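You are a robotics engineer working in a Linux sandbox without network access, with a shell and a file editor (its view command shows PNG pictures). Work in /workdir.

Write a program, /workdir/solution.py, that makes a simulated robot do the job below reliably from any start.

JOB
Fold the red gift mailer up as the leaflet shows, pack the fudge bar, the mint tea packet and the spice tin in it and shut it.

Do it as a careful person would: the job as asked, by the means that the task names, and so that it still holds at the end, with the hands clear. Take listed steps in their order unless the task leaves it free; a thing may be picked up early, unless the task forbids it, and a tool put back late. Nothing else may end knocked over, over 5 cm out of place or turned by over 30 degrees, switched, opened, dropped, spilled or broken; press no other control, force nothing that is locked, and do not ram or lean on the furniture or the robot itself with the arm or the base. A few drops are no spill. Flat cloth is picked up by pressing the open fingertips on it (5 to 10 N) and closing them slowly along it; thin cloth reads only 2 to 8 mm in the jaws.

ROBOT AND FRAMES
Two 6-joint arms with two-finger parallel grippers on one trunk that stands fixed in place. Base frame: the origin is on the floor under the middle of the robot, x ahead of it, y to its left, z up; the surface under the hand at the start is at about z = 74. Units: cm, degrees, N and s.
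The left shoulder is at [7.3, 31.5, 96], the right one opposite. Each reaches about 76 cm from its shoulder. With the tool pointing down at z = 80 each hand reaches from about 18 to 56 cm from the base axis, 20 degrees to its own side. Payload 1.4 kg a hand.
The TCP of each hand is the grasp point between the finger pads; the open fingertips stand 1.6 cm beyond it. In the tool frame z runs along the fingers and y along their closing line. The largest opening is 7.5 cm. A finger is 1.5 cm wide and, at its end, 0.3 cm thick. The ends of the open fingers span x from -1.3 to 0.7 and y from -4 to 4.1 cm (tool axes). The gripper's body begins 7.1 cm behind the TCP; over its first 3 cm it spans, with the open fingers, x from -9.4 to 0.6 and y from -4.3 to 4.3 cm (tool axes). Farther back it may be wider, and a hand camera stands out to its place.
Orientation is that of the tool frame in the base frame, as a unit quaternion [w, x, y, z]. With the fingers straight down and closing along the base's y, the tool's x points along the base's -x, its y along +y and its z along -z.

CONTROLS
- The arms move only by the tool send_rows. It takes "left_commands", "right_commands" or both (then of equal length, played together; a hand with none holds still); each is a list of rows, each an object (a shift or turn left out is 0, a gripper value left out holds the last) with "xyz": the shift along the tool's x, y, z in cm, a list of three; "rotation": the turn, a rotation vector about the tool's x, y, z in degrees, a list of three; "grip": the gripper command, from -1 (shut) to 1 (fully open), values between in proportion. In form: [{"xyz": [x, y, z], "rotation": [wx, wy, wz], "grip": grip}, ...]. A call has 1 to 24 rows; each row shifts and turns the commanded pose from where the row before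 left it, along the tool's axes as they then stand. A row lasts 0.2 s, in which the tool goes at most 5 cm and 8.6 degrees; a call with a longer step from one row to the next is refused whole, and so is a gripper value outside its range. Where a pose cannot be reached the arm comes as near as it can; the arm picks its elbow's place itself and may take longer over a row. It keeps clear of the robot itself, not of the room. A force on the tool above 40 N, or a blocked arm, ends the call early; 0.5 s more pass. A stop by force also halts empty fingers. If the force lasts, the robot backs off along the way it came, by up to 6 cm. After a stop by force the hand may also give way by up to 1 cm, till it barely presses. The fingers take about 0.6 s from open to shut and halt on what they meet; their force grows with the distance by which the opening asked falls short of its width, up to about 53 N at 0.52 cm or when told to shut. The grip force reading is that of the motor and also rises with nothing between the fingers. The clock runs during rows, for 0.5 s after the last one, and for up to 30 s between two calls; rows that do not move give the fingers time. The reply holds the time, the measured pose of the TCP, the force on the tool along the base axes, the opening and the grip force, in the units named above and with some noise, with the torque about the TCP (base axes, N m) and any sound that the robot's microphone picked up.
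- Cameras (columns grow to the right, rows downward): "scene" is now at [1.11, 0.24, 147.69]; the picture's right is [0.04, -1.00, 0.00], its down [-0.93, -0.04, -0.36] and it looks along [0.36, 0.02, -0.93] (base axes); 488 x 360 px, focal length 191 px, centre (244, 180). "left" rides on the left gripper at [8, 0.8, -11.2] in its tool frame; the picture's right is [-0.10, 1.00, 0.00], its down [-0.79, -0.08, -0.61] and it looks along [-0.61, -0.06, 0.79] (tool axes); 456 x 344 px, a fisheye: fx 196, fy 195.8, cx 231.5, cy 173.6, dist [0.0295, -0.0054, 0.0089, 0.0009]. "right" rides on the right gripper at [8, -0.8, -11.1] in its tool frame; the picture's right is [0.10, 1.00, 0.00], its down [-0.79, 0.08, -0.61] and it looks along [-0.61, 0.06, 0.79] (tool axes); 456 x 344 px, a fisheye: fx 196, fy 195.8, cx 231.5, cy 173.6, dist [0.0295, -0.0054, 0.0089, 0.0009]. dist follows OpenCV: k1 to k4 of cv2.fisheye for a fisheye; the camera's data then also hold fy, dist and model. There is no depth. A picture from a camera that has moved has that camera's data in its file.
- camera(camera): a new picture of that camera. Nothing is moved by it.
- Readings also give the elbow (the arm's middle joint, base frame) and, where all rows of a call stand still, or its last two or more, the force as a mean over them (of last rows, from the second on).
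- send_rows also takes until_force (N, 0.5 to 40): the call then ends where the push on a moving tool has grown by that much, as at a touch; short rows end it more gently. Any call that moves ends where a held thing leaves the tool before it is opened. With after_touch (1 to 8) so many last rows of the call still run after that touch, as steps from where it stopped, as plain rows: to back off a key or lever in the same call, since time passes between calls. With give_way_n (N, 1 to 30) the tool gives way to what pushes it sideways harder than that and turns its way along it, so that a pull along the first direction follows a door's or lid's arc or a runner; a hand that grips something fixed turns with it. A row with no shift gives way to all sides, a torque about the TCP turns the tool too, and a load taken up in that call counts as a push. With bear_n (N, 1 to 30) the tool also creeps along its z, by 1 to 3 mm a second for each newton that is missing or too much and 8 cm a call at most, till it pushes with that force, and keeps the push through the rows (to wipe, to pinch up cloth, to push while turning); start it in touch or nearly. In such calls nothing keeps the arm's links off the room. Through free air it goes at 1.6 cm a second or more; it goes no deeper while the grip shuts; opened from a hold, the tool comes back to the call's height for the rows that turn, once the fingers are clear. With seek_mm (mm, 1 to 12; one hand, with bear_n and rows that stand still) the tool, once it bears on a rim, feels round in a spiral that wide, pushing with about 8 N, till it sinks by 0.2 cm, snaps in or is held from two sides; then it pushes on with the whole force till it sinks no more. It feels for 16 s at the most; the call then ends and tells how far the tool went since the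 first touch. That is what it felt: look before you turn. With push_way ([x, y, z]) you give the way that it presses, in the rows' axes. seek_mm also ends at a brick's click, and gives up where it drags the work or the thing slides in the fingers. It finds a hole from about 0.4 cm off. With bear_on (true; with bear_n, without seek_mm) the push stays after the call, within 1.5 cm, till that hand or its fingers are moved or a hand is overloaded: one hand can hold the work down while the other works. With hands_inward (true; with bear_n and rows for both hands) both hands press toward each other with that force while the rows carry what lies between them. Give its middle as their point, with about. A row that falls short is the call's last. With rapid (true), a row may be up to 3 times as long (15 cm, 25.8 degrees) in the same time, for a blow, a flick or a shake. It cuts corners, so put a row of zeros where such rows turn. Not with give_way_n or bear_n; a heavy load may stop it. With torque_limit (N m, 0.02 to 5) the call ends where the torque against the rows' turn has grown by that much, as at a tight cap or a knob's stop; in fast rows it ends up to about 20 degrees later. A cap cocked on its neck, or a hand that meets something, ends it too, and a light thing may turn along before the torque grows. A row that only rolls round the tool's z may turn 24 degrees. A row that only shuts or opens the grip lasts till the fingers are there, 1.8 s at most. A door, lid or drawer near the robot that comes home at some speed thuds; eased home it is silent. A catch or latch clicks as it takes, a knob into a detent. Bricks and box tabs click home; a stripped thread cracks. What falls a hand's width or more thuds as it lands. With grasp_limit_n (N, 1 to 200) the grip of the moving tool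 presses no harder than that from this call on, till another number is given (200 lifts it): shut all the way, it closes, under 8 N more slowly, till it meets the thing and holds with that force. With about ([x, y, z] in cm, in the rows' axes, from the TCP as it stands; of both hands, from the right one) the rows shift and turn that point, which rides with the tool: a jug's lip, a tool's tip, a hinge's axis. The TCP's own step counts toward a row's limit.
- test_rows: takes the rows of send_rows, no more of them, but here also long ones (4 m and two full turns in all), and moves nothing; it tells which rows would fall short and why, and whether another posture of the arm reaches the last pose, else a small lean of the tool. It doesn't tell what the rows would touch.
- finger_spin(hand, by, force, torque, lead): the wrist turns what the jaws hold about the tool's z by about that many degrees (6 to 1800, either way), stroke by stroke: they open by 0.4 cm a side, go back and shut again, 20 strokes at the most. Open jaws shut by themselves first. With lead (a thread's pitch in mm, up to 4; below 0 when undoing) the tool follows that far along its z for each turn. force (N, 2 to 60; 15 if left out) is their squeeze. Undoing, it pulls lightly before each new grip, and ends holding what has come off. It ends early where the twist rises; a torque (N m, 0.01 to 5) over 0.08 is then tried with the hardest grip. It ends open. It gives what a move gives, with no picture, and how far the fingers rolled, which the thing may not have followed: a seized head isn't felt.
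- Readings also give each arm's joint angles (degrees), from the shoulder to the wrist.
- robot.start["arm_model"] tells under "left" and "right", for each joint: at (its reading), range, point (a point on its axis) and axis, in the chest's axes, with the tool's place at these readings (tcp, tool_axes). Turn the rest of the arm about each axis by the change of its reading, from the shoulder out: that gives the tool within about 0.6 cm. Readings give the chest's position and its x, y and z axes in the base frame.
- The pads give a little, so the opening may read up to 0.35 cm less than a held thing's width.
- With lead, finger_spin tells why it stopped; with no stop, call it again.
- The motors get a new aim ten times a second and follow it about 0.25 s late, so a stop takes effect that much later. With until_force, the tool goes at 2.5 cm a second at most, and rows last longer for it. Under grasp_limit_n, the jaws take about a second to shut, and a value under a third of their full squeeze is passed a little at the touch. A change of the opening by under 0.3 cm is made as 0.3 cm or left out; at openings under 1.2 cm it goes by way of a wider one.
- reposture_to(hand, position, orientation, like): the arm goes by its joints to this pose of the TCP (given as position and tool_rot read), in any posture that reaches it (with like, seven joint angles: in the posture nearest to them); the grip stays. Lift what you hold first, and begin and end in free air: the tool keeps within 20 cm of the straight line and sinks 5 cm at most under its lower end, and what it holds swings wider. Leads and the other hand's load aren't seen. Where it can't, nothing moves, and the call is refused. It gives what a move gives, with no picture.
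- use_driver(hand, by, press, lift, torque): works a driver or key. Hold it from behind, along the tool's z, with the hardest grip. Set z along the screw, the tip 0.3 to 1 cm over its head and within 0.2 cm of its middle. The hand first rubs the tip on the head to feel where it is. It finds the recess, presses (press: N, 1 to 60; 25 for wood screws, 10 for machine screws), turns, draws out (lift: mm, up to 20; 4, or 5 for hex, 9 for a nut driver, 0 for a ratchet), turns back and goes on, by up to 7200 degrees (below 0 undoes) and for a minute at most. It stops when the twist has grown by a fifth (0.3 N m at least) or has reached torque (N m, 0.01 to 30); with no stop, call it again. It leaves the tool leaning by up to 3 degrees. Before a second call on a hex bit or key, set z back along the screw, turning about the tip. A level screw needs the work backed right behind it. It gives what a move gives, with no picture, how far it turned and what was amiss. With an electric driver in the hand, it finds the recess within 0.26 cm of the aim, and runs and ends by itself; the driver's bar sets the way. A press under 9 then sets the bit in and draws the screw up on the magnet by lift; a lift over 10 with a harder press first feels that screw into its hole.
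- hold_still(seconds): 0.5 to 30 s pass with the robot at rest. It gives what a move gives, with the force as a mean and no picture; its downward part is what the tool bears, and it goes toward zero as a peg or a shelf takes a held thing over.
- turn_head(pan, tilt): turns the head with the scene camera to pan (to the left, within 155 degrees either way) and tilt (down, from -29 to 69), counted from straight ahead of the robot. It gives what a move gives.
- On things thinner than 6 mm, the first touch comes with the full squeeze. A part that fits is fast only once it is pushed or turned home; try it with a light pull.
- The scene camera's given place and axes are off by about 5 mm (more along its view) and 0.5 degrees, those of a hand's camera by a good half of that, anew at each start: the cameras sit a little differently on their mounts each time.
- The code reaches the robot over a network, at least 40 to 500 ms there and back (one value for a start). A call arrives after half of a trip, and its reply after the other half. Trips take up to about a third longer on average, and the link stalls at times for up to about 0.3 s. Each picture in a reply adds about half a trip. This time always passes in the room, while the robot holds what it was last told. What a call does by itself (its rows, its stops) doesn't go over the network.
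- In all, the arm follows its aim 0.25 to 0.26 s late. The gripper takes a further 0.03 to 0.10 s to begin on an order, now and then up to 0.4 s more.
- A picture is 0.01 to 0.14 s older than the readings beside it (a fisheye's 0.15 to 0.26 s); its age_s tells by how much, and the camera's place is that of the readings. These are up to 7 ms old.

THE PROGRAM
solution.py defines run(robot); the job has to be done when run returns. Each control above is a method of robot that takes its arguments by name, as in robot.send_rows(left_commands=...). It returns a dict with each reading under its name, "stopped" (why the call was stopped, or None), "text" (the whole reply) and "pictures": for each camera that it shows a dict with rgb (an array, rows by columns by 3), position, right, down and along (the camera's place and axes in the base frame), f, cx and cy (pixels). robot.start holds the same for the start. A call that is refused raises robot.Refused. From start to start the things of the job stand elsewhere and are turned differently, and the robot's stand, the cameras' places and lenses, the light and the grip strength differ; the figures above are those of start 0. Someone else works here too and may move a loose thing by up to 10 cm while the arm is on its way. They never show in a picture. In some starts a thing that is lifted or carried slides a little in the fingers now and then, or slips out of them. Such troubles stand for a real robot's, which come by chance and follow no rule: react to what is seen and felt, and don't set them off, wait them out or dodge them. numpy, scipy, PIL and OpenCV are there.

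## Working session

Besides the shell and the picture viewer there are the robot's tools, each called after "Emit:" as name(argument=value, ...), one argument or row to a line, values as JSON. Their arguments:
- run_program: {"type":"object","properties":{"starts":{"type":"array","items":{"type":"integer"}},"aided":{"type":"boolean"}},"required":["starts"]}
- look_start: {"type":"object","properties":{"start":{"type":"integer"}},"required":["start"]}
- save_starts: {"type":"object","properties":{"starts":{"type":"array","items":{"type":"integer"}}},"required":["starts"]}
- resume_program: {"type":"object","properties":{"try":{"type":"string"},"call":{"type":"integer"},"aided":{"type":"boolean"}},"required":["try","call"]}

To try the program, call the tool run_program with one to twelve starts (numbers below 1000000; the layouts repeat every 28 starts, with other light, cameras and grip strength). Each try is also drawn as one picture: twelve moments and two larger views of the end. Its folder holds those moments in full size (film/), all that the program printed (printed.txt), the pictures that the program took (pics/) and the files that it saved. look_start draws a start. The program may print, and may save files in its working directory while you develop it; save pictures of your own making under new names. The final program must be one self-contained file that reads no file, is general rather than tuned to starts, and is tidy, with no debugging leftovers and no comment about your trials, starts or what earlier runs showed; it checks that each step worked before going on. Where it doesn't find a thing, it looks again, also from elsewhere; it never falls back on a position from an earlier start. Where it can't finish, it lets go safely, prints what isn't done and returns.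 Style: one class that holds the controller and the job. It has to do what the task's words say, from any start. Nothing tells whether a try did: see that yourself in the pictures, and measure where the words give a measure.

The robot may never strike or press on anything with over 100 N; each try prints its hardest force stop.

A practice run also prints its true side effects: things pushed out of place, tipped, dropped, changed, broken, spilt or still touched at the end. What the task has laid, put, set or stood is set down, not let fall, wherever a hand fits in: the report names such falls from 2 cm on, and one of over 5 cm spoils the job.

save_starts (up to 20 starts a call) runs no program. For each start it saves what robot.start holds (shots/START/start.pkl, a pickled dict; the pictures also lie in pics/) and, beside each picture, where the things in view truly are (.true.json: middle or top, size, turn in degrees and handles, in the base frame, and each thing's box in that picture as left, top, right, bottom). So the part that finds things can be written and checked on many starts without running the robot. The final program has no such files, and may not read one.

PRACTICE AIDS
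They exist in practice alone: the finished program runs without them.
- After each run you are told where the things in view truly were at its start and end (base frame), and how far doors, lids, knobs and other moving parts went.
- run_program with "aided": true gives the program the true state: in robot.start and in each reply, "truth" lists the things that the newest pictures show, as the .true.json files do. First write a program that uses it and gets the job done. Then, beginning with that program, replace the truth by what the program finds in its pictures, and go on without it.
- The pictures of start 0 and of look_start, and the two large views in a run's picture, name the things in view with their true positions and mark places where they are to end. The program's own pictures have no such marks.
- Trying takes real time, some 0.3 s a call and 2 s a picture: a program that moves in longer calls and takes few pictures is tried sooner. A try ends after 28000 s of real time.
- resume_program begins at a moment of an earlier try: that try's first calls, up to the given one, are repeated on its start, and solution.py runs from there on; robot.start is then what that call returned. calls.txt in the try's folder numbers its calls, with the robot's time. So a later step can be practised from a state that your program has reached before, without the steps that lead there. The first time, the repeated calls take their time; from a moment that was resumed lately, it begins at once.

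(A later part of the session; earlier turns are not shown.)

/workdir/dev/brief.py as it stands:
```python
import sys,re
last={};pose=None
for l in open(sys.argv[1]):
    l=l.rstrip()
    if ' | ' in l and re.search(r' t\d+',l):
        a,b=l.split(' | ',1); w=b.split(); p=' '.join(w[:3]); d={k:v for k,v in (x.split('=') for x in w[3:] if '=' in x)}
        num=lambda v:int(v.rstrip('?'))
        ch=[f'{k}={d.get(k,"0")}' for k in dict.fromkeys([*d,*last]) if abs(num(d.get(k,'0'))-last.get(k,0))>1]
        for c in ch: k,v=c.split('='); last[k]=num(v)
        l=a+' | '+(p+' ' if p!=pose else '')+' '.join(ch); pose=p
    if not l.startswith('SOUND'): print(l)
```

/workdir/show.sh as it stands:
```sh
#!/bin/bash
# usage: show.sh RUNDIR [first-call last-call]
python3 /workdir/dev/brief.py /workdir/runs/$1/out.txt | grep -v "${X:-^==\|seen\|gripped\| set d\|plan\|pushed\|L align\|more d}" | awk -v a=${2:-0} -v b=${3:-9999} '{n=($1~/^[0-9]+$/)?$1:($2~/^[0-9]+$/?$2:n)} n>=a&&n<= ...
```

```bash
cd /workdir; W=175 ./show.sh 094_start12 280 320; echo ...; W=175 ./show.sh 094_start12 425 470; echo; W=175 ./show.sh 094_start15 285 420
```

```text
280 over d -5.7,-3.4,1.5 at -5.6,-3.4,1.5 F -1,5,-3 | lfe=160
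281 held d -5.7,-3.4,1.5 at -5.6,-3.5,1.5 F -2,4,-5 | 
286 L fold_ear<step2 [lbe+5] | lfe=95
286 >> the left side is not latched | 
288 seated d -24.2,-3.0,0.0 at -24.1,-3.0,0.1 F -7,-3,5 | 
289 lifted d -21.1,-3.0,6.1 at -20.7,-3.0,6.2 F -3,5,1 | lt=16 li=43
296 L crease_side<close_side [lbe+6 lt-4 li+4] | lt=4 li=22
296 >> the left side is not latched | 
298 straight d -7.6,6.7,3.3 at -7.5,6.6,3.2 F -3,8,-3 | back=92
303 L straighten_back<close_side [lfe-4] | 39.9,1.0,74.2 -92 t0 lbe=97?
305 under d -19.0,-2.3,1.1 at -19.0,-2.4,0.9 F -3,4,-4 | 39.9,1.0,74.1 -92 t0 lbe=91 lo=6 lt=9 li=32
306 up d -10.0,-2.3,6.6 at -11.1,-1.8,6.1 F -10,5,-0 | 40.0,0.8,74.2 -93 t0 lo=70 lt=-8 li=-2
306 TROUBLE the left hand is caught | 
315 L insist<insist [front+16 lfe-5 lbe+6 li+8] | 39.9,1.5,74.1 -92 t0 front=75 back=87 lid=7 lw=2 lo=33 li=12 lt=0
315 >> the left side is not latched | lid=5
319 L take_front<close_side [front+17 lo-6 lt+10] | lid=9 lfe=89? lbe=95? lo=38 lt=-10 lw=0
...
427 over d 5.7,-3.3,1.4 at 5.4,-3.4,1.2 F 1,4,-5 | rfe=161
428 held d 5.7,-3.3,1.4 at 5.4,-3.4,1.2 F 1,5,-4 | 
433 L fold_ear<step2 [rbe+8] | rfe=95
433 >> the right side is not latched | 
435 seated d 24.2,-3.0,0.0 at 24.0,-2.9,0.2 F 8,-5,7 | 
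436 lifted d 21.1,-3.0,6.1 at 21.5,-3.0,6.2 F 4,6,2 | rt=15 ri=35
443 L crease_side<close_side [rfe-4 rbe+8] | rt=3 ri=16
443 >> the right side is not latched | 
445 opened d 12.7,7.6,13.5 at 12.5,7.4,13.2 F -2,-8,1 | back=86 lid=2 rw=-21
450 L open_wing<close_side [rfe-4] | back=88 lid=8 rbe=97? rw=-7
452 under d 19.0,-2.3,1.1 at 18.7,-2.6,1.0 F 3,3,-4 | rbe=90 ro=8 rt=10 ri=28
453 up d 10.0,-2.3,6.6 at 9.6,-2.3,6.6 F 2,5,-2 | back=90 lid=4 ro=85 ri=13 rt=0
454 8 2.97 d 9.3,-2.3,9.6 at 9.0,-2.3,9.3 F -0,-0,-4 | ro=90 ri=9
455 35 3.53 d 8.3,-2.3,9.5 at 8.8,-2.4,8.4 F 9,4,0 | rbe=93 rt=2 ri=5
456 55 3.53 d 7.7,-2.3,9.0 at 8.8,-2.5,8.3 F 11,1,7 | rbe=96 rt=4 ri=2
457 75 3.53 d 7.3,-2.3,8.4 at 8.8,-2.6,8.3 F 14,-4,12 | rfe=98 rbe=98 rt=6 ri=0
458 100 2.69 d 7.0,-2.3,7.5 at 9.0,-3.4,5.7 F 5,-2,5 | rbe=96 ri=6 rt=0
458 TROUBLE the right hand is caught | 
467 L insist<insist [lid+4 rfe-4 rbe+7 ri+9] | 40.1,-0.3,74.1 -89 t0 rfe=95 rbe=90 ro=49 rt=3 ri=11
467 >> the right side is not latched | 

285 slid d -7.0,1.8,4.8 at -7.7,0.1,5.2 F -5,-5,10 | 38.1,2.4,74.1 -88 t0 back=141 lid=11 lbe=-9 rbe=-9 lw=0
286 over d -7.0,0.4,3.1 at -7.9,-0.1,4.8 F -7,2,19 | front=78 back=145 lid=9 lbe=-17 rbe=-17
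291 urged 12 d -7.0,0.4,3.1 at -8.1,-1.1,3.3 F -6,3,18 | front=54 back=158 lbe=-59 lid=0
293 back d -11.0,3.5,5.8 at -10.6,4.0,6.4 F 1,2,-2 | 38.1,2.4,74.2 -88 t0 front=66 back=119 lid=5 lbe=-21 rbe=-44 ro=-2
298 L fold_back<raise_rear [0.5,0.2,-0.5 rbe+8] | back=101 lbe=-34 ro=0
299 >> the right back ear is not in | 38.0,2.4,74.1 -88 t0 lid=7
304 L take_front<fold_ear [0.5,0.1,-0.4] | rbe=-35?
311 L take_front<fold_ear [0.6,-0.1,-0.5] | 38.1,1.4,74.2 -87 t0 front=87 back=94 rbe=-37?
311 front held 0.2 d -3.3,-5.9,4.2 at -3.7,-5.8,4.1 F -3,-2,15 | 
317 L lean_back<fold_ear [0.5,-0.3,-0.4 rfe-8] | back=86 lbe=-36? lw=-3? rfe=8 rbe=-43
326 over d 5.7,3.5,1.7 at 5.4,2.1,0.9 F 5,-7,7 | 38.5,1.8,74.4 -84 t2 front=89 back=70 lid=5 rbe=108
327 held d 5.7,3.5,1.7 at 5.4,2.2,0.9 F 4,-7,5 | 
332 L fold_ear<step2 [0.6,-0.1,-0.5 rfe-8] | 38.5,1.7,74.2 -85 t0 front=87 back=81 rbe=61 lw=0
332 >> the right back ear is not in | 
339 L fold_ear<step2 [0.7,0.0,-0.7 lo+22 rfe-8] | rbe=64
339 >> the right back ear is not in | 
348 over d 5.3,4.1,1.6 at 5.2,2.4,1.0 F 5,-11,8 | 38.5,1.8,74.4 -84 t2 front=89 back=69 rbe=132
349 held d 5.3,4.1,1.6 at 5.1,2.5,1.0 F 5,-9,7 | 38.6,1.8,74.4 -84 t2 
354 L fold_ear<step2 [0.7,-0.1,-0.5 rfe-8 rbe+8] | 38.5,1.8,74.2 -84 t0 front=87 back=81 rbe=78
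354 >> the right front ear is not in | 
363 over d 5.7,-3.4,1.6 at 7.6,-3.0,0.6 F 16,3,2 | 38.6,2.1,74.1 -85 t0 rfe=108
364 held d 5.7,-3.4,1.6 at 7.6,-3.0,0.6 F 15,3,2 | 
369 L fold_ear<step2 [0.6,-0.1,-0.3 rfe+29 rbe+6] | 38.7,1.9,74.2 -85 t0 rfe=64
369 >> the right side is not latched | 
371 seated d 24.2,-3.0,0.0 at 24.3,-3.6,0.1 F 9,-5,6 | 
372 lifted d 21.1,-3.0,6.1 at 21.3,-3.6,5.7 F 2,5,1 | rt=15 ri=39
379 L crease_side<close_side [0.6,-0.1,-0.4 rfe+28 rbe+5] | rt=4 ri=20
379 >> the right side is not latched | 
384 straight d 7.6,6.7,3.3 at 8.2,6.8,2.3 F 3,6,-3 | 39.0,2.3,74.2 -83 t0 back=92 ri=18 rt=0
389 L straighten_back<close_side [0.7,-0.2,-0.5 rfe+27 rbe+6] | 38.6,2.0,74.2 -86 t0 
STOP 391 stopped in row 4 (right hand): the force on the tool passed  [0.4, -0.4, 2.4] [-0.7, 2.6, 0.5]
391 TROUBLE stopped in row 4 (right hand): the force on the tool passed its limit at 40 N (the readings are from after the stop); the commanded pose is now the measured one | 
402 L insist<insist [0.6,-0.0,-0.4 rfe+27] | 38.7,1.9,74.1 -85 t0 front=83 rt=4 ri=20
402 >> the right side is not latched | back=89 lid=10
406 L take_front<close_side [0.6,-0.0,-0.4 rfe+26 ro-7 rt+16] | back=91 lid=6 rbe=82? ro=8 rt=-16
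413 L take_front<close_side [0.6,-0.1,-0.5 rfe+26 rbe+4] | 38.2,1.5,74.2 -87 t0 front=86 rbe=78 ro=0 rt=0
413 front held 0.2 d -3.4,-6.0,4.2 at -3.7,-5.8,4.1 F -3,-2,14 | 
415 under d 19.0,-2.3,1.1 at 19.1,-2.7,0.9 F 2,3,-4 | ro=6 rt=9 ri=31
416 up d 10.0,-2.3,6.6 at 14.4,-0.2,4.0 F 18,5,-3 | 39.3,3.1,74.1 -84 t0 front=82 back=88 rfe=67 ro=26 rt=21 ri=27
416 TROUBLE the right hand is caught | 
```

```bash
cd /workdir; ls; wc -l src/*.py; cat src/00_head.py src/10_arm.py
```

```text
dev
geo.py
last.sh
pics
res.sh
runs
shots
show.sh
solution.py
src
start0
sum.sh
v
   190 src/00_head.py
   218 src/10_arm.py
   409 src/20_see.py
    98 src/25_table.py
    89 src/30_start.py
   136 src/35_push.py
   400 src/40_fold.py
   180 src/50_pack.py
    98 src/60_shut.py
   101 src/70_job.py
  1919 total
"""Folds the red gift mailer, packs the three treats in it and shuts it.

Lengths are in cm, forces in N and angles in degrees (joints in radians). The mailer's frame has its
origin under the middle of the base, x to the right and y toward the lid. Moves are written for the
right hand and mirrored for the left one.
"""
import re

import cv2
import numpy as np
from scipy.ndimage import gaussian_filter1d, map_coordinates
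from scipy.spatial.transform import Rotation

HANDS = ('left', 'right')
SIDE = {'left': -1, 'right': 1}
OTHER = {'left': 'right', 'right': 'left'}
TABLE = 74.0
CARD = 0.3
BOX_PLACE = np.array([38.5, 0.])
UP = np.array([0., 0., 1.])

# Half the length and width of each treat, and their common height.
TREATS = {'fudge bar': (4.25, 2.1), 'mint tea packet': (3.5, 2.4), 'spice tin': (2.7, 2.7)}
THICK = 1.8
# Their places in the box: x and level.
PACKED_AT = {'fudge bar': (-2.8, CARD), 'mint tea packet': (2.9, CARD), 'spice tin': (0, CARD + THICK)}

# The six moving joints: servo stiffness (N cm / rad), friction band, sag, backlash and give under load.
JOINTS = [0, 1, 3, 4, 5, 6]
STIFFNESS = np.array([8000, 8000, 8000, 1050, 1050, 1050.])
FRICTION = np.radians([0.32, 0.46, 0.36, 0.45, 0.62, 0.5])
LOAD_FRICTION = 0.13
SAG = np.radians([0, -0.1, -0.25, 0.1, 0, 0])
BACKLASH = np.radians([0.16, 0.06, 0.03, 0.04, 0.08, 0.05])
GIVE = np.radians([0.05, 0.04, 0.08, 0.5, 0.5, 0.5]) / 100
CHEST = np.array([0, 0, 92]), np.array([15, 40, 8])
TIP = np.array([-0.05, 0, 1.6])
NOSE = np.array([0.4, 0, 1.5])
NEAR_PAD = np.array([0.2, 3.75, 1.55])
FAR_PAD = np.array([0.6, -3.75, 1.55])
WEDGE = np.array([0.4, 1.9, 1.5])

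# Panels: name -> (parent, a point of the crease, its axis, outline on the flat blank).
def _mirrored(points):
    return [(-x, y) for x, y in reversed(points)]


def _whole(half):
    return half + _mirrored(half)


PANELS = {
    'base': (None, None, None, _whole([(9.33, -5.65), (9.33, 5.65)])),
    'front': ('base', (0, -5.65), (-1, 0), _whole([(.4, -12.03), (.87, -12.45), (1, -12.95), (9, -12.95), (9, -5.65)])),
    'back': ('base', (0, 5.65), (1, 0), _whole([(9, 5.65), (9, 12.95)])),
    'lid': ('back', (0, 12.95), (1, 0), _whole([(8.19, 12.95), (8.19, 23.91)])),
    'flap': ('lid', (0, 23.91), (1, 0), _whole([(7.48, 23.91), (7.48, 28.4), (7.27, 29.3), (6.8, 29.95), (6.15, 30.42),
                                               (5.3, 30.58)])),
}
_EAR = [(9, 5.85), (13.7, 5.85), (14.05, 6.2), (14.05, 11.08), (11.6, 12.52), (9, 12.7)]
for _hand, _s in SIDE.items():
    for _name, _parent, _x, _outline in (
            ('front ear', 'front', 9, [(x, -y) for x, y in reversed(_EAR)]),
            ('back ear', 'back', 9, _EAR),
            ('wing', 'lid', 8.19, [(8.19, 13.15), (10, 13.63), (11.75, 14.88), (13.3, 16.55), (14.34, 17.95),
                                   (14.34, 21.18), (8.19, 23.38)]),
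            ('outer', 'base', 9.33, [(9.33, -5.76), (16.63, -5.76), (16.63, 5.76), (9.33, 5.76)]),
            ('top', _hand + ' outer', 16.63, [(16.63, -5.35), (17.31, -5.33), (17.31, 5.33), (16.63, 5.35)]),
            ('inner', _hand + ' top', 17.31, [(17.31, -5.33), (24.2, -5.05), (24.2, 5.05), (17.31, 5.33)])):
        PANELS[f'{_hand} {_name}'] = (_parent, (_s * _x, 0), (0, -_s), _outline if _s > 0 else _mirrored(_outline))
NAMES = list(PANELS)
# The angles that each kind of crease can be found at.
SWING = {'front': (0, 103), 'back': (0, 109), 'lid': (-42, 97), 'flap': (0, 109), 'ear': (-36, 109), 'wing': (-24, 109),
         'outer': (0, 91), 'inner': (0, 181)}

# Places where a finger can push the flat blank's right half, with the way into the card; and how the blank slides.
PUSH_PLACES = ([((24.2, y), 180) for y in (-2.7, 0, 2.7)] + [((x, 5.2), -90) for x in (17, 21.5)]
               + [((x, -5.2), 90) for x in (17, 21.5)] + [((x, -12.95), 90) for x in (3, 7.5)]
               + [((14.05, -8.6), 180), ((14.05, 8.6), 180), ((14.34, 19.5), 180), ((11.5, 22.2), -110),
                  ((7.48, 26.5), 180), ((2.5, 30.58), -90)])
SLIDE_CENTRE = 6.2j
SLIDE_RADIUS = 15.

# Edges of an open finger that its own camera sees against the table (tool frame, the finger at +y).
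FINGER_EDGES = [[(0.7, 4.01, 1.2), (0.7, 4.4, -1.0)], [(0.7, 4.76, -2.0), (0.7, 5.89, -4.7)],
                [(-0.2, 3.75, 1.56), (-0.7, 3.75, 1.31)], [(-1.37, 3.75, 0.6), (-3.17, 3.75, -2.2)]]

# Layout of the estimate: mailer pose, crease angles, and the errors of the arms and the cameras.
POSE = slice(0, 6)
CREASE = {name: 5 + i for i, name in enumerate(NAMES) if i}
OFFSET = {'left': slice(22, 28), 'right': slice(28, 34)}
MOUNT = {'left': slice(34, 40), 'right': slice(40, 46), 'scene': slice(46, 52)}
LENS = {'left': 52, 'right': 53, 'scene': 54}
SIZE = 55


class Trouble(Exception):
    """A step can't go on as planned."""


def unit(v):
    v = np.asarray(v, float)
    return v / (np.linalg.norm(v, axis=-1, keepdims=True) + 1e-12)


def cross(a, b):
    return np.stack([a[..., 1] * b[..., 2] - a[..., 2] * b[..., 1], a[..., 2] * b[..., 0] - a[..., 0] * b[..., 2],
                     a[..., 0] * b[..., 1] - a[..., 1] * b[..., 0]], -1)


def turn(v):
    """Rotation matrix of a rotation vector in radians."""
    return cv2.Rodrigues(np.asarray(v, float))[0]


def turn_of(matrix):
    return Rotation.from_matrix(matrix).as_rotvec()


def about(axis, degrees):
    return turn(np.radians(degrees) * np.asarray(axis, float))


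def heading(degrees):
    return np.array([np.cos(np.radians(degrees)), np.sin(np.radians(degrees)), 0.])


def aim(camera, out=0., back=0.):
    """Fingers down with the camera toward an azimuth, then the wrist leaned toward +x (out) and +y (back)."""
    x = heading(camera)
    return about((-1, 0, 0), back) @ about((0, 1, 0), out) @ np.column_stack([x, cross(-UP, x), -UP])


def leaning(camera, lean):
    """Fingers down with the camera toward an azimuth, and the wrist leaned that way too."""
    return about(heading(camera + 90), lean) @ aim(camera)


def bent(panel, point, **angles):
    """Place and axes of a point of the flat blank's right half, with creases folded by some degrees."""
    name = panel if panel in PANELS else 'right ' + panel.replace('_', ' ')
    point, axes = np.asarray(point, float), np.eye(3)
    while name != 'base':
        parent, pivot, axis, _ = PANELS[name]
        rot = about([*axis, 0], angles.get(name.replace('right ', '').replace(' ', '_'), 0))
        pivot = np.array([*pivot, CARD / 2])
        point, axes, name = pivot + rot @ (point - pivot), rot @ axes, parent
    return point, axes


def filled(corners):
    """Points on all the lines between some corners."""
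    return np.concatenate([corners + (corners[:, None] - corners) * t for t in (0, .25, .5)]).reshape(-1, 3)


def sample(image, pixels):
    return map_coordinates(image, [pixels[..., 1], pixels[..., 0]], order=1, mode='nearest')


class MailerJob:
    def __init__(self, robot):
        self.robot = robot
        self.reading = robot.start
        chest = np.array(robot.start['chest position'], float)
        self.arms = {}
        for hand in HANDS:
            model = robot.start['arm_model'][hand]
            self.arms[hand] = dict(
                at=np.radians(model['at'])[JOINTS], limits=np.radians(model['range'])[JOINTS],
                points=np.array(model['point'])[JOINTS] + chest, axes=unit(np.array(model['axis'])[JOINTS]),
                tcp=np.array(model['tcp']) + chest, tool=Rotation.from_matrix(np.array(model['tool_axes']).T).as_matrix())
        self.x = np.zeros(SIZE)
        spread = np.zeros(SIZE)
        spread[:22] = 1e-3
        for hand in HANDS:
            spread[OFFSET[hand]] = np.radians([.6, .5, .5, 2, 2, 2])
            spread[MOUNT[hand]] = [.3] * 3 + [.007] * 3
        spread[MOUNT['scene']] = [.6] * 3 + [.01] * 3
        spread[list(LENS.values())] = .005
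        self.cov = np.diag(spread ** 2)
        self.drift = {hand: np.zeros(6) for hand in HANDS}
        self.last_way = {hand: np.zeros(6) for hand in HANDS}
        self.commanded, self.goal, self.force, self.pinned, self.treats = {}, {}, {}, {}, {}
        self.unsettled, self.done, self.clicks, self.clearance, self.front_holder = set(), set(), 0, 0., None
        self.edge = self.leaflet_map = self.blank_place = self.hooked = None
        self.beyond = dict.fromkeys([*CREASE, 'upright'], 0.)
        for hand in HANDS:
            self.settle(hand)
        self.build_model()

    # ---------------------------------------------------------------- arms

    def chain(self, hand, q):
        """Tool position and axes, and the joints' points and axes, at joint angles q."""
        arm = self.arms[hand]
        rot, shift, points, axes = np.eye(3), np.zeros(3), np.empty((6, 3)), np.empty((6, 3))
        for i in range(6):
            points[i], axes[i] = rot @ arm['points'][i] + shift, rot @ arm['axes'][i]
            rot = rot @ turn(arm['axes'][i] * (q[i] - arm['at'][i]))
            shift = points[i] - rot @ arm['points'][i]
        return rot @ arm['tcp'] + shift, rot @ arm['tool'], points, axes

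    def solve(self, hand, position, rot, q):
        """Joint angles near q for a tool pose, and how far they miss it."""
        limits = self.arms[hand]['limits']
        for _ in range(40):
            p, r, points, axes = self.chain(hand, q)
            miss = np.r_[position - p, 20 * turn_of(rot @ r.T)]
            if np.abs(miss).max() < 3e-3:
                break
            jac = np.hstack([cross(axes, p - points), 20 * axes])
            step = np.linalg.solve(jac @ jac.T + .5 * np.eye(6), jac @ miss)
            q = np.clip(q + step * min(1, .4 / np.abs(step).max()), limits[:, 0] + .01, limits[:, 1] - .01)
        return q, np.abs(miss).max()

    def note(self, reply):
        self.reading = reply
        self.clicks += str(reply.get('heard')).count('click')

    def read_pose(self, hand):
        w, x, y, z = self.reading[hand + '_tool_rot']
        return np.array(self.reading[hand + '_position'], float), Rotation.from_quat([x, y, z, w]).as_matrix()

    def read_joints(self, hand):
        return self.solve(hand, *self.read_pose(hand), np.radians(self.reading[hand + '_joint angles'])[JOINTS])[0]

    def weight(self, hand, q):
        """The torque of the arm's own weight on its joints."""
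        p, rot, points, axes = self.chain(hand, q)
        masses = [(points[1:3].mean(0), 14, 1), (points[2:4].mean(0), 10, 2), (points[3:5].mean(0), 4, 3),
                  (p + rot @ [-3, 0, -12], 10, 5)]
        return sum((np.arange(6) <= last) * cross(axes, at - points)[:, 2] * -weight for at, weight, last in masses)

    def compliance(self, hand, q, offset):
        """How many cm a tool point yields to each newton on it."""
        p, rot, points, axes = self.chain(hand, q)
        levers = cross(axes, p + rot @ offset - points)
        return levers.T * (1 / STIFFNESS + GIVE) @ levers

    def bend(self, hand, q):
        """What backlash and the arm's own weight add to the joint angles that the motors read."""
        return GIVE * (self.weight(hand, q) - [0, 780, 440, 37, 0, 0]) - BACKLASH * self.last_way[hand]

    def joint_error(self, hand, q):
        return self.x[OFFSET[hand]] + self.drift[hand] + self.bend(hand, q)

    def joints(self, hand):
        q = self.read_joints(hand)
        return q + self.joint_error(hand, q)

    def point(self, hand, offset=TIP):
        """Where a point of the tool truly is."""
        p, rot = self.chain(hand, self.joints(hand))[:2]
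        return p + rot @ offset

    def settle(self, hand):
        """Takes the place where the hand is as the start of its next move."""
        self.commanded[hand] = self.read_pose(hand)
        self.goal[hand] = self.joints(hand)
        self.force[hand] = np.zeros(3)

    def anchor(self, hand):
        """After a move that was cut short, makes sure again of the pose that the robot's rows start from."""
        self.unsettled.discard(hand)
        p, rot = self.commanded[hand]
        x, y, z, w = Rotation.from_matrix(rot).as_quat()
        try:
            self.reading = self.robot.reposture_to(hand=hand, position=p.tolist(), orientation=[w, x, y, z],
                                                   like=list(self.reading[hand + '_joint angles']))
        except self.robot.Refused:
            self.unsettled.add(hand)

    def route(self, hand, stops, offset=TIP, pace=2.5, grip=None):
        """Rows (joints, grip, force, offset) that lead a tool point straight through stops in the base frame.

        A stop may give: at (the point's place), rot, grip, push (force on the surroundings), pace (cm a row), rows,
        and pad (a new offset on a finger pad, which the jaws then open or close to).
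        """
        q, force, rows = self.goal[hand], self.force[hand], []
        p, rot = self.chain(hand, q)[:2]
        p = p + rot @ offset
        for stop in stops:
            p1, rot1, offset1 = np.asarray(stop.get('at', p), float), stop.get('rot', rot), stop.get('pad', offset)
            force1, swing = np.asarray(stop.get('push', (0, 0, 0)), float), turn_of(rot.T @ rot1)
            length = max(np.linalg.norm(p1 - p) / stop.get('pace', pace), np.degrees(np.linalg.norm(swing)) / 5,
                         abs(offset1[1] - offset[1]) / .3)
            count = max(stop.get('rows', 1), int(np.ceil(length + np.linalg.norm(force1 - force) / 5 - .05)))
            for t in np.arange(1, count + 1) / count:
                r, point = rot @ turn(swing * t), offset + (offset1 - offset) * t
                q, miss = self.solve(hand, p + (p1 - p) * t - r @ point, r, q)
                if miss > .5:
                    raise Trouble(f'the {hand} hand cannot reach {np.round(p1).tolist()}')
                jaws = min(abs(point[1]) / 1.875 - 1, 1) if 'pad' in stop else stop.get('grip', grip)
                rows.append((q, jaws, force + (force1 - force) * t, point))
            p, rot, force, offset = p1, rot1, force1, offset1
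        return rows

    def command(self, hand, q, force, offset):
        """The pose to ask for, so that the arm stands at q and exerts a force despite its errors and softness."""
        self.last_way[hand] = np.clip(self.last_way[hand] + (q - self.goal[hand]) / np.radians(.15), -1, 1)
        self.goal[hand], self.force[hand] = q, force
        p, rot, points, axes = self.chain(hand, q)
        torque = cross(axes, p + rot @ offset - points) @ force
        friction = FRICTION + LOAD_FRICTION * np.abs(self.weight(hand, q) - torque) / STIFFNESS
        q = q - self.joint_error(hand, q) + SAG + friction * self.last_way[hand] + torque * (1 / STIFFNESS + GIVE)
        limits = self.arms[hand]['limits']
        return self.chain(hand, np.clip(q, limits[:, 0] + .01, limits[:, 1] - .01))[:2]

    def play(self, routes, **options):
        """Runs routes of one or both hands in step."""
        targets = []
        for i in range(max(len(rows) for rows in routes.values())):
            rows = {hand: rows[min(i, len(rows) - 1)] for hand, rows in routes.items()}
            targets.append({hand: (*self.command(hand, q, force, offset), grip) for hand, (q, grip, force, offset) in rows.items()})
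        self.send(targets, **options)

    def send(self, targets, carrying=False, **options):
        """Commands poses and grips in turn. Card that slips from between the fingers doesn't end the move."""
        while targets:
            commands, reached = {hand + '_commands': [] for hand in targets[0]}, [0]
            while len(reached) <= 24 and reached[-1] < len(targets):
                target = targets[reached[-1]]
                steps = {hand: (self.commanded[hand][1].T @ (p - self.commanded[hand][0]), turn_of(self.commanded[hand][1].T @ rot))
                         for hand, (p, rot, _) in target.items()}
                parts = 1 + int(max(max(np.linalg.norm(shift) / 4.9, np.degrees(np.linalg.norm(swing)) / 8.4)
                                    for shift, swing in steps.values()))
                for hand, (shift, swing) in steps.items():
                    row = {'xyz': (shift / parts).tolist(), 'rotation': np.degrees(swing / parts).tolist()}
                    if target[hand][2] is not None:
                        row['grip'] = float(np.clip(target[hand][2], -1, 1))
                    commands[hand + '_commands'].append(row)
                    p, rot = self.commanded[hand]
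                    self.commanded[hand] = p + rot @ shift / parts, rot @ turn(swing / parts)
                reached.append(reached[-1] + (parts == 1))
            self.note(self.robot.send_rows(**commands, **options))
            short = next((f'{key}: {note}' for key, note in self.reading.items() if 'out of reach' in key), '')
            stopped = self.reading['stopped'] or short
            self.clearance = min(self.clearance + .7 * ('body' in short), 3)
            row = re.search(r'row (\d+)', stopped)
            row = min(int(row[1]), len(reached) - 1) if row else len(reached) - 1
            if stopped:
                self.unsettled.update(targets[0])
            if 'left the tool' in stopped and not carrying:
                self.commanded.update({hand: self.read_pose(hand) for hand in targets[0]})
                targets = targets[min(reached[row], len(targets) - 1):]
            elif self.reading['stopped'] or short and row < len(reached) - 1:
                for hand in targets[0]:
                    self.settle(hand)
                raise Trouble(stopped)
            else:
                targets = targets[reached[-1]:]

    def move(self, hand, *stops, offset=TIP, pace=2.5, grip=None, **options):
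        """Moves one hand. If the other one pins the mailer, it takes up most of the sideways push."""
        routes, other = {hand: self.route(hand, stops, offset, pace, grip)}, OTHER[hand]
        if other in self.pinned:
            press, point = self.pinned[other]
            routes[other] = [(self.goal[other], None, press - np.clip(.7 * row[2], -4, 4) * [1, 1, 0], point)
                             for row in routes[hand]]
        self.play(routes, **options)

    def set_grip(self, hand, grip, **options):
        self.send([{hand: (*self.commanded[hand], grip)}], **options)

    def posture(self, hand, at, rot, offset=TIP):
        """Joint angles for a tool pose with the elbow up, or None."""
        p = np.asarray(at, float) - rot @ offset
        wrist = p + rot @ [-4.4, 0, -17] - self.arms[hand]['points'][0]
        for roll in (0, 1.3, -1.3):
            q, miss = self.solve(hand, p, rot, np.array([np.arctan2(wrist[1], wrist[0]), .5, 1.4, .9, 1.57, roll]))
            if miss < .05 and q[2] > .55:
                return q
        return None

    def can_reach(self, hand, at, rot):
        """Whether the fingertips get to a place with room in the joints and clear of the robot's chest."""
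        q = self.posture(hand, at, rot, NOSE)
        if q is None or np.abs(self.arms[hand]['limits'] - q[:, None]).min() < .06:
            return False
        p, rot, points, _ = self.chain(hand, q)
        parts = [(p + filled(hull) @ rot.T, 2.5) for hull in self.hand_hulls(7.5)] + [(points[3:], 6.5)]
        return all(np.linalg.norm(np.maximum(np.abs(part - CHEST[0]) - CHEST[1], 0), axis=1).min() > gap + self.clearance
                   for part, gap in parts)

    def swing(self, hand, goals, grip=None):
        """Rows that take the arm by its joints through postures, in free air."""
        if hand in self.unsettled:
            self.anchor(hand)
        q, rows = self.goal[hand], []
        for goal in goals:
            poses = [self.chain(hand, q + (goal - q) * t)[:2] for t in np.linspace(0, 1, 6)]
            length = max(max(np.linalg.norm(b[0] - a[0]) / 3.8, np.degrees(np.linalg.norm(turn_of(a[1].T @ b[1]))) / 7)
                         for a, b in zip(poses, poses[1:]))
            count = int(5 * length) + 1
            rows += [(q + (goal - q) * t, grip, np.zeros(3), TIP) for t in np.arange(1, count + 1) / count]
            q = goal
        return rows

    def hand_hulls(self, width):
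        """Corner points of the convex parts of a hand in its tool frame."""
        w = width / 2
        finger = np.array([(.8, 0, 1.6), (-.9, 0, 1.6), (.8, .35, 1.6), (-.9, .35, 1.6), (1, .9, -1.3), (-3.4, .9, -1.3),
                           (1.2, 2.4, -5), (1.2, 2.4, -7.2), (1.2, 0, -7.2), (-9.4, 0, -7.2), (-9.4, 2.4, -7.2)]) + [0, w, 0]
        blocks = [((-9.4, 1.2), (-4.3, 4.3), (-10.1, -6.4)), ((-7.6, -1.2), (-3.2, 3.2), (-22, -10)),
                  ((-1.2, 10.3), (-2.4, 2.4), (-15, -10.5))]
        return [finger, finger * [1, -1, 1]] + [np.array([(x, y, z) for x in xs for y in ys for z in zs], float)
                                                for xs, ys, zs in blocks]
```

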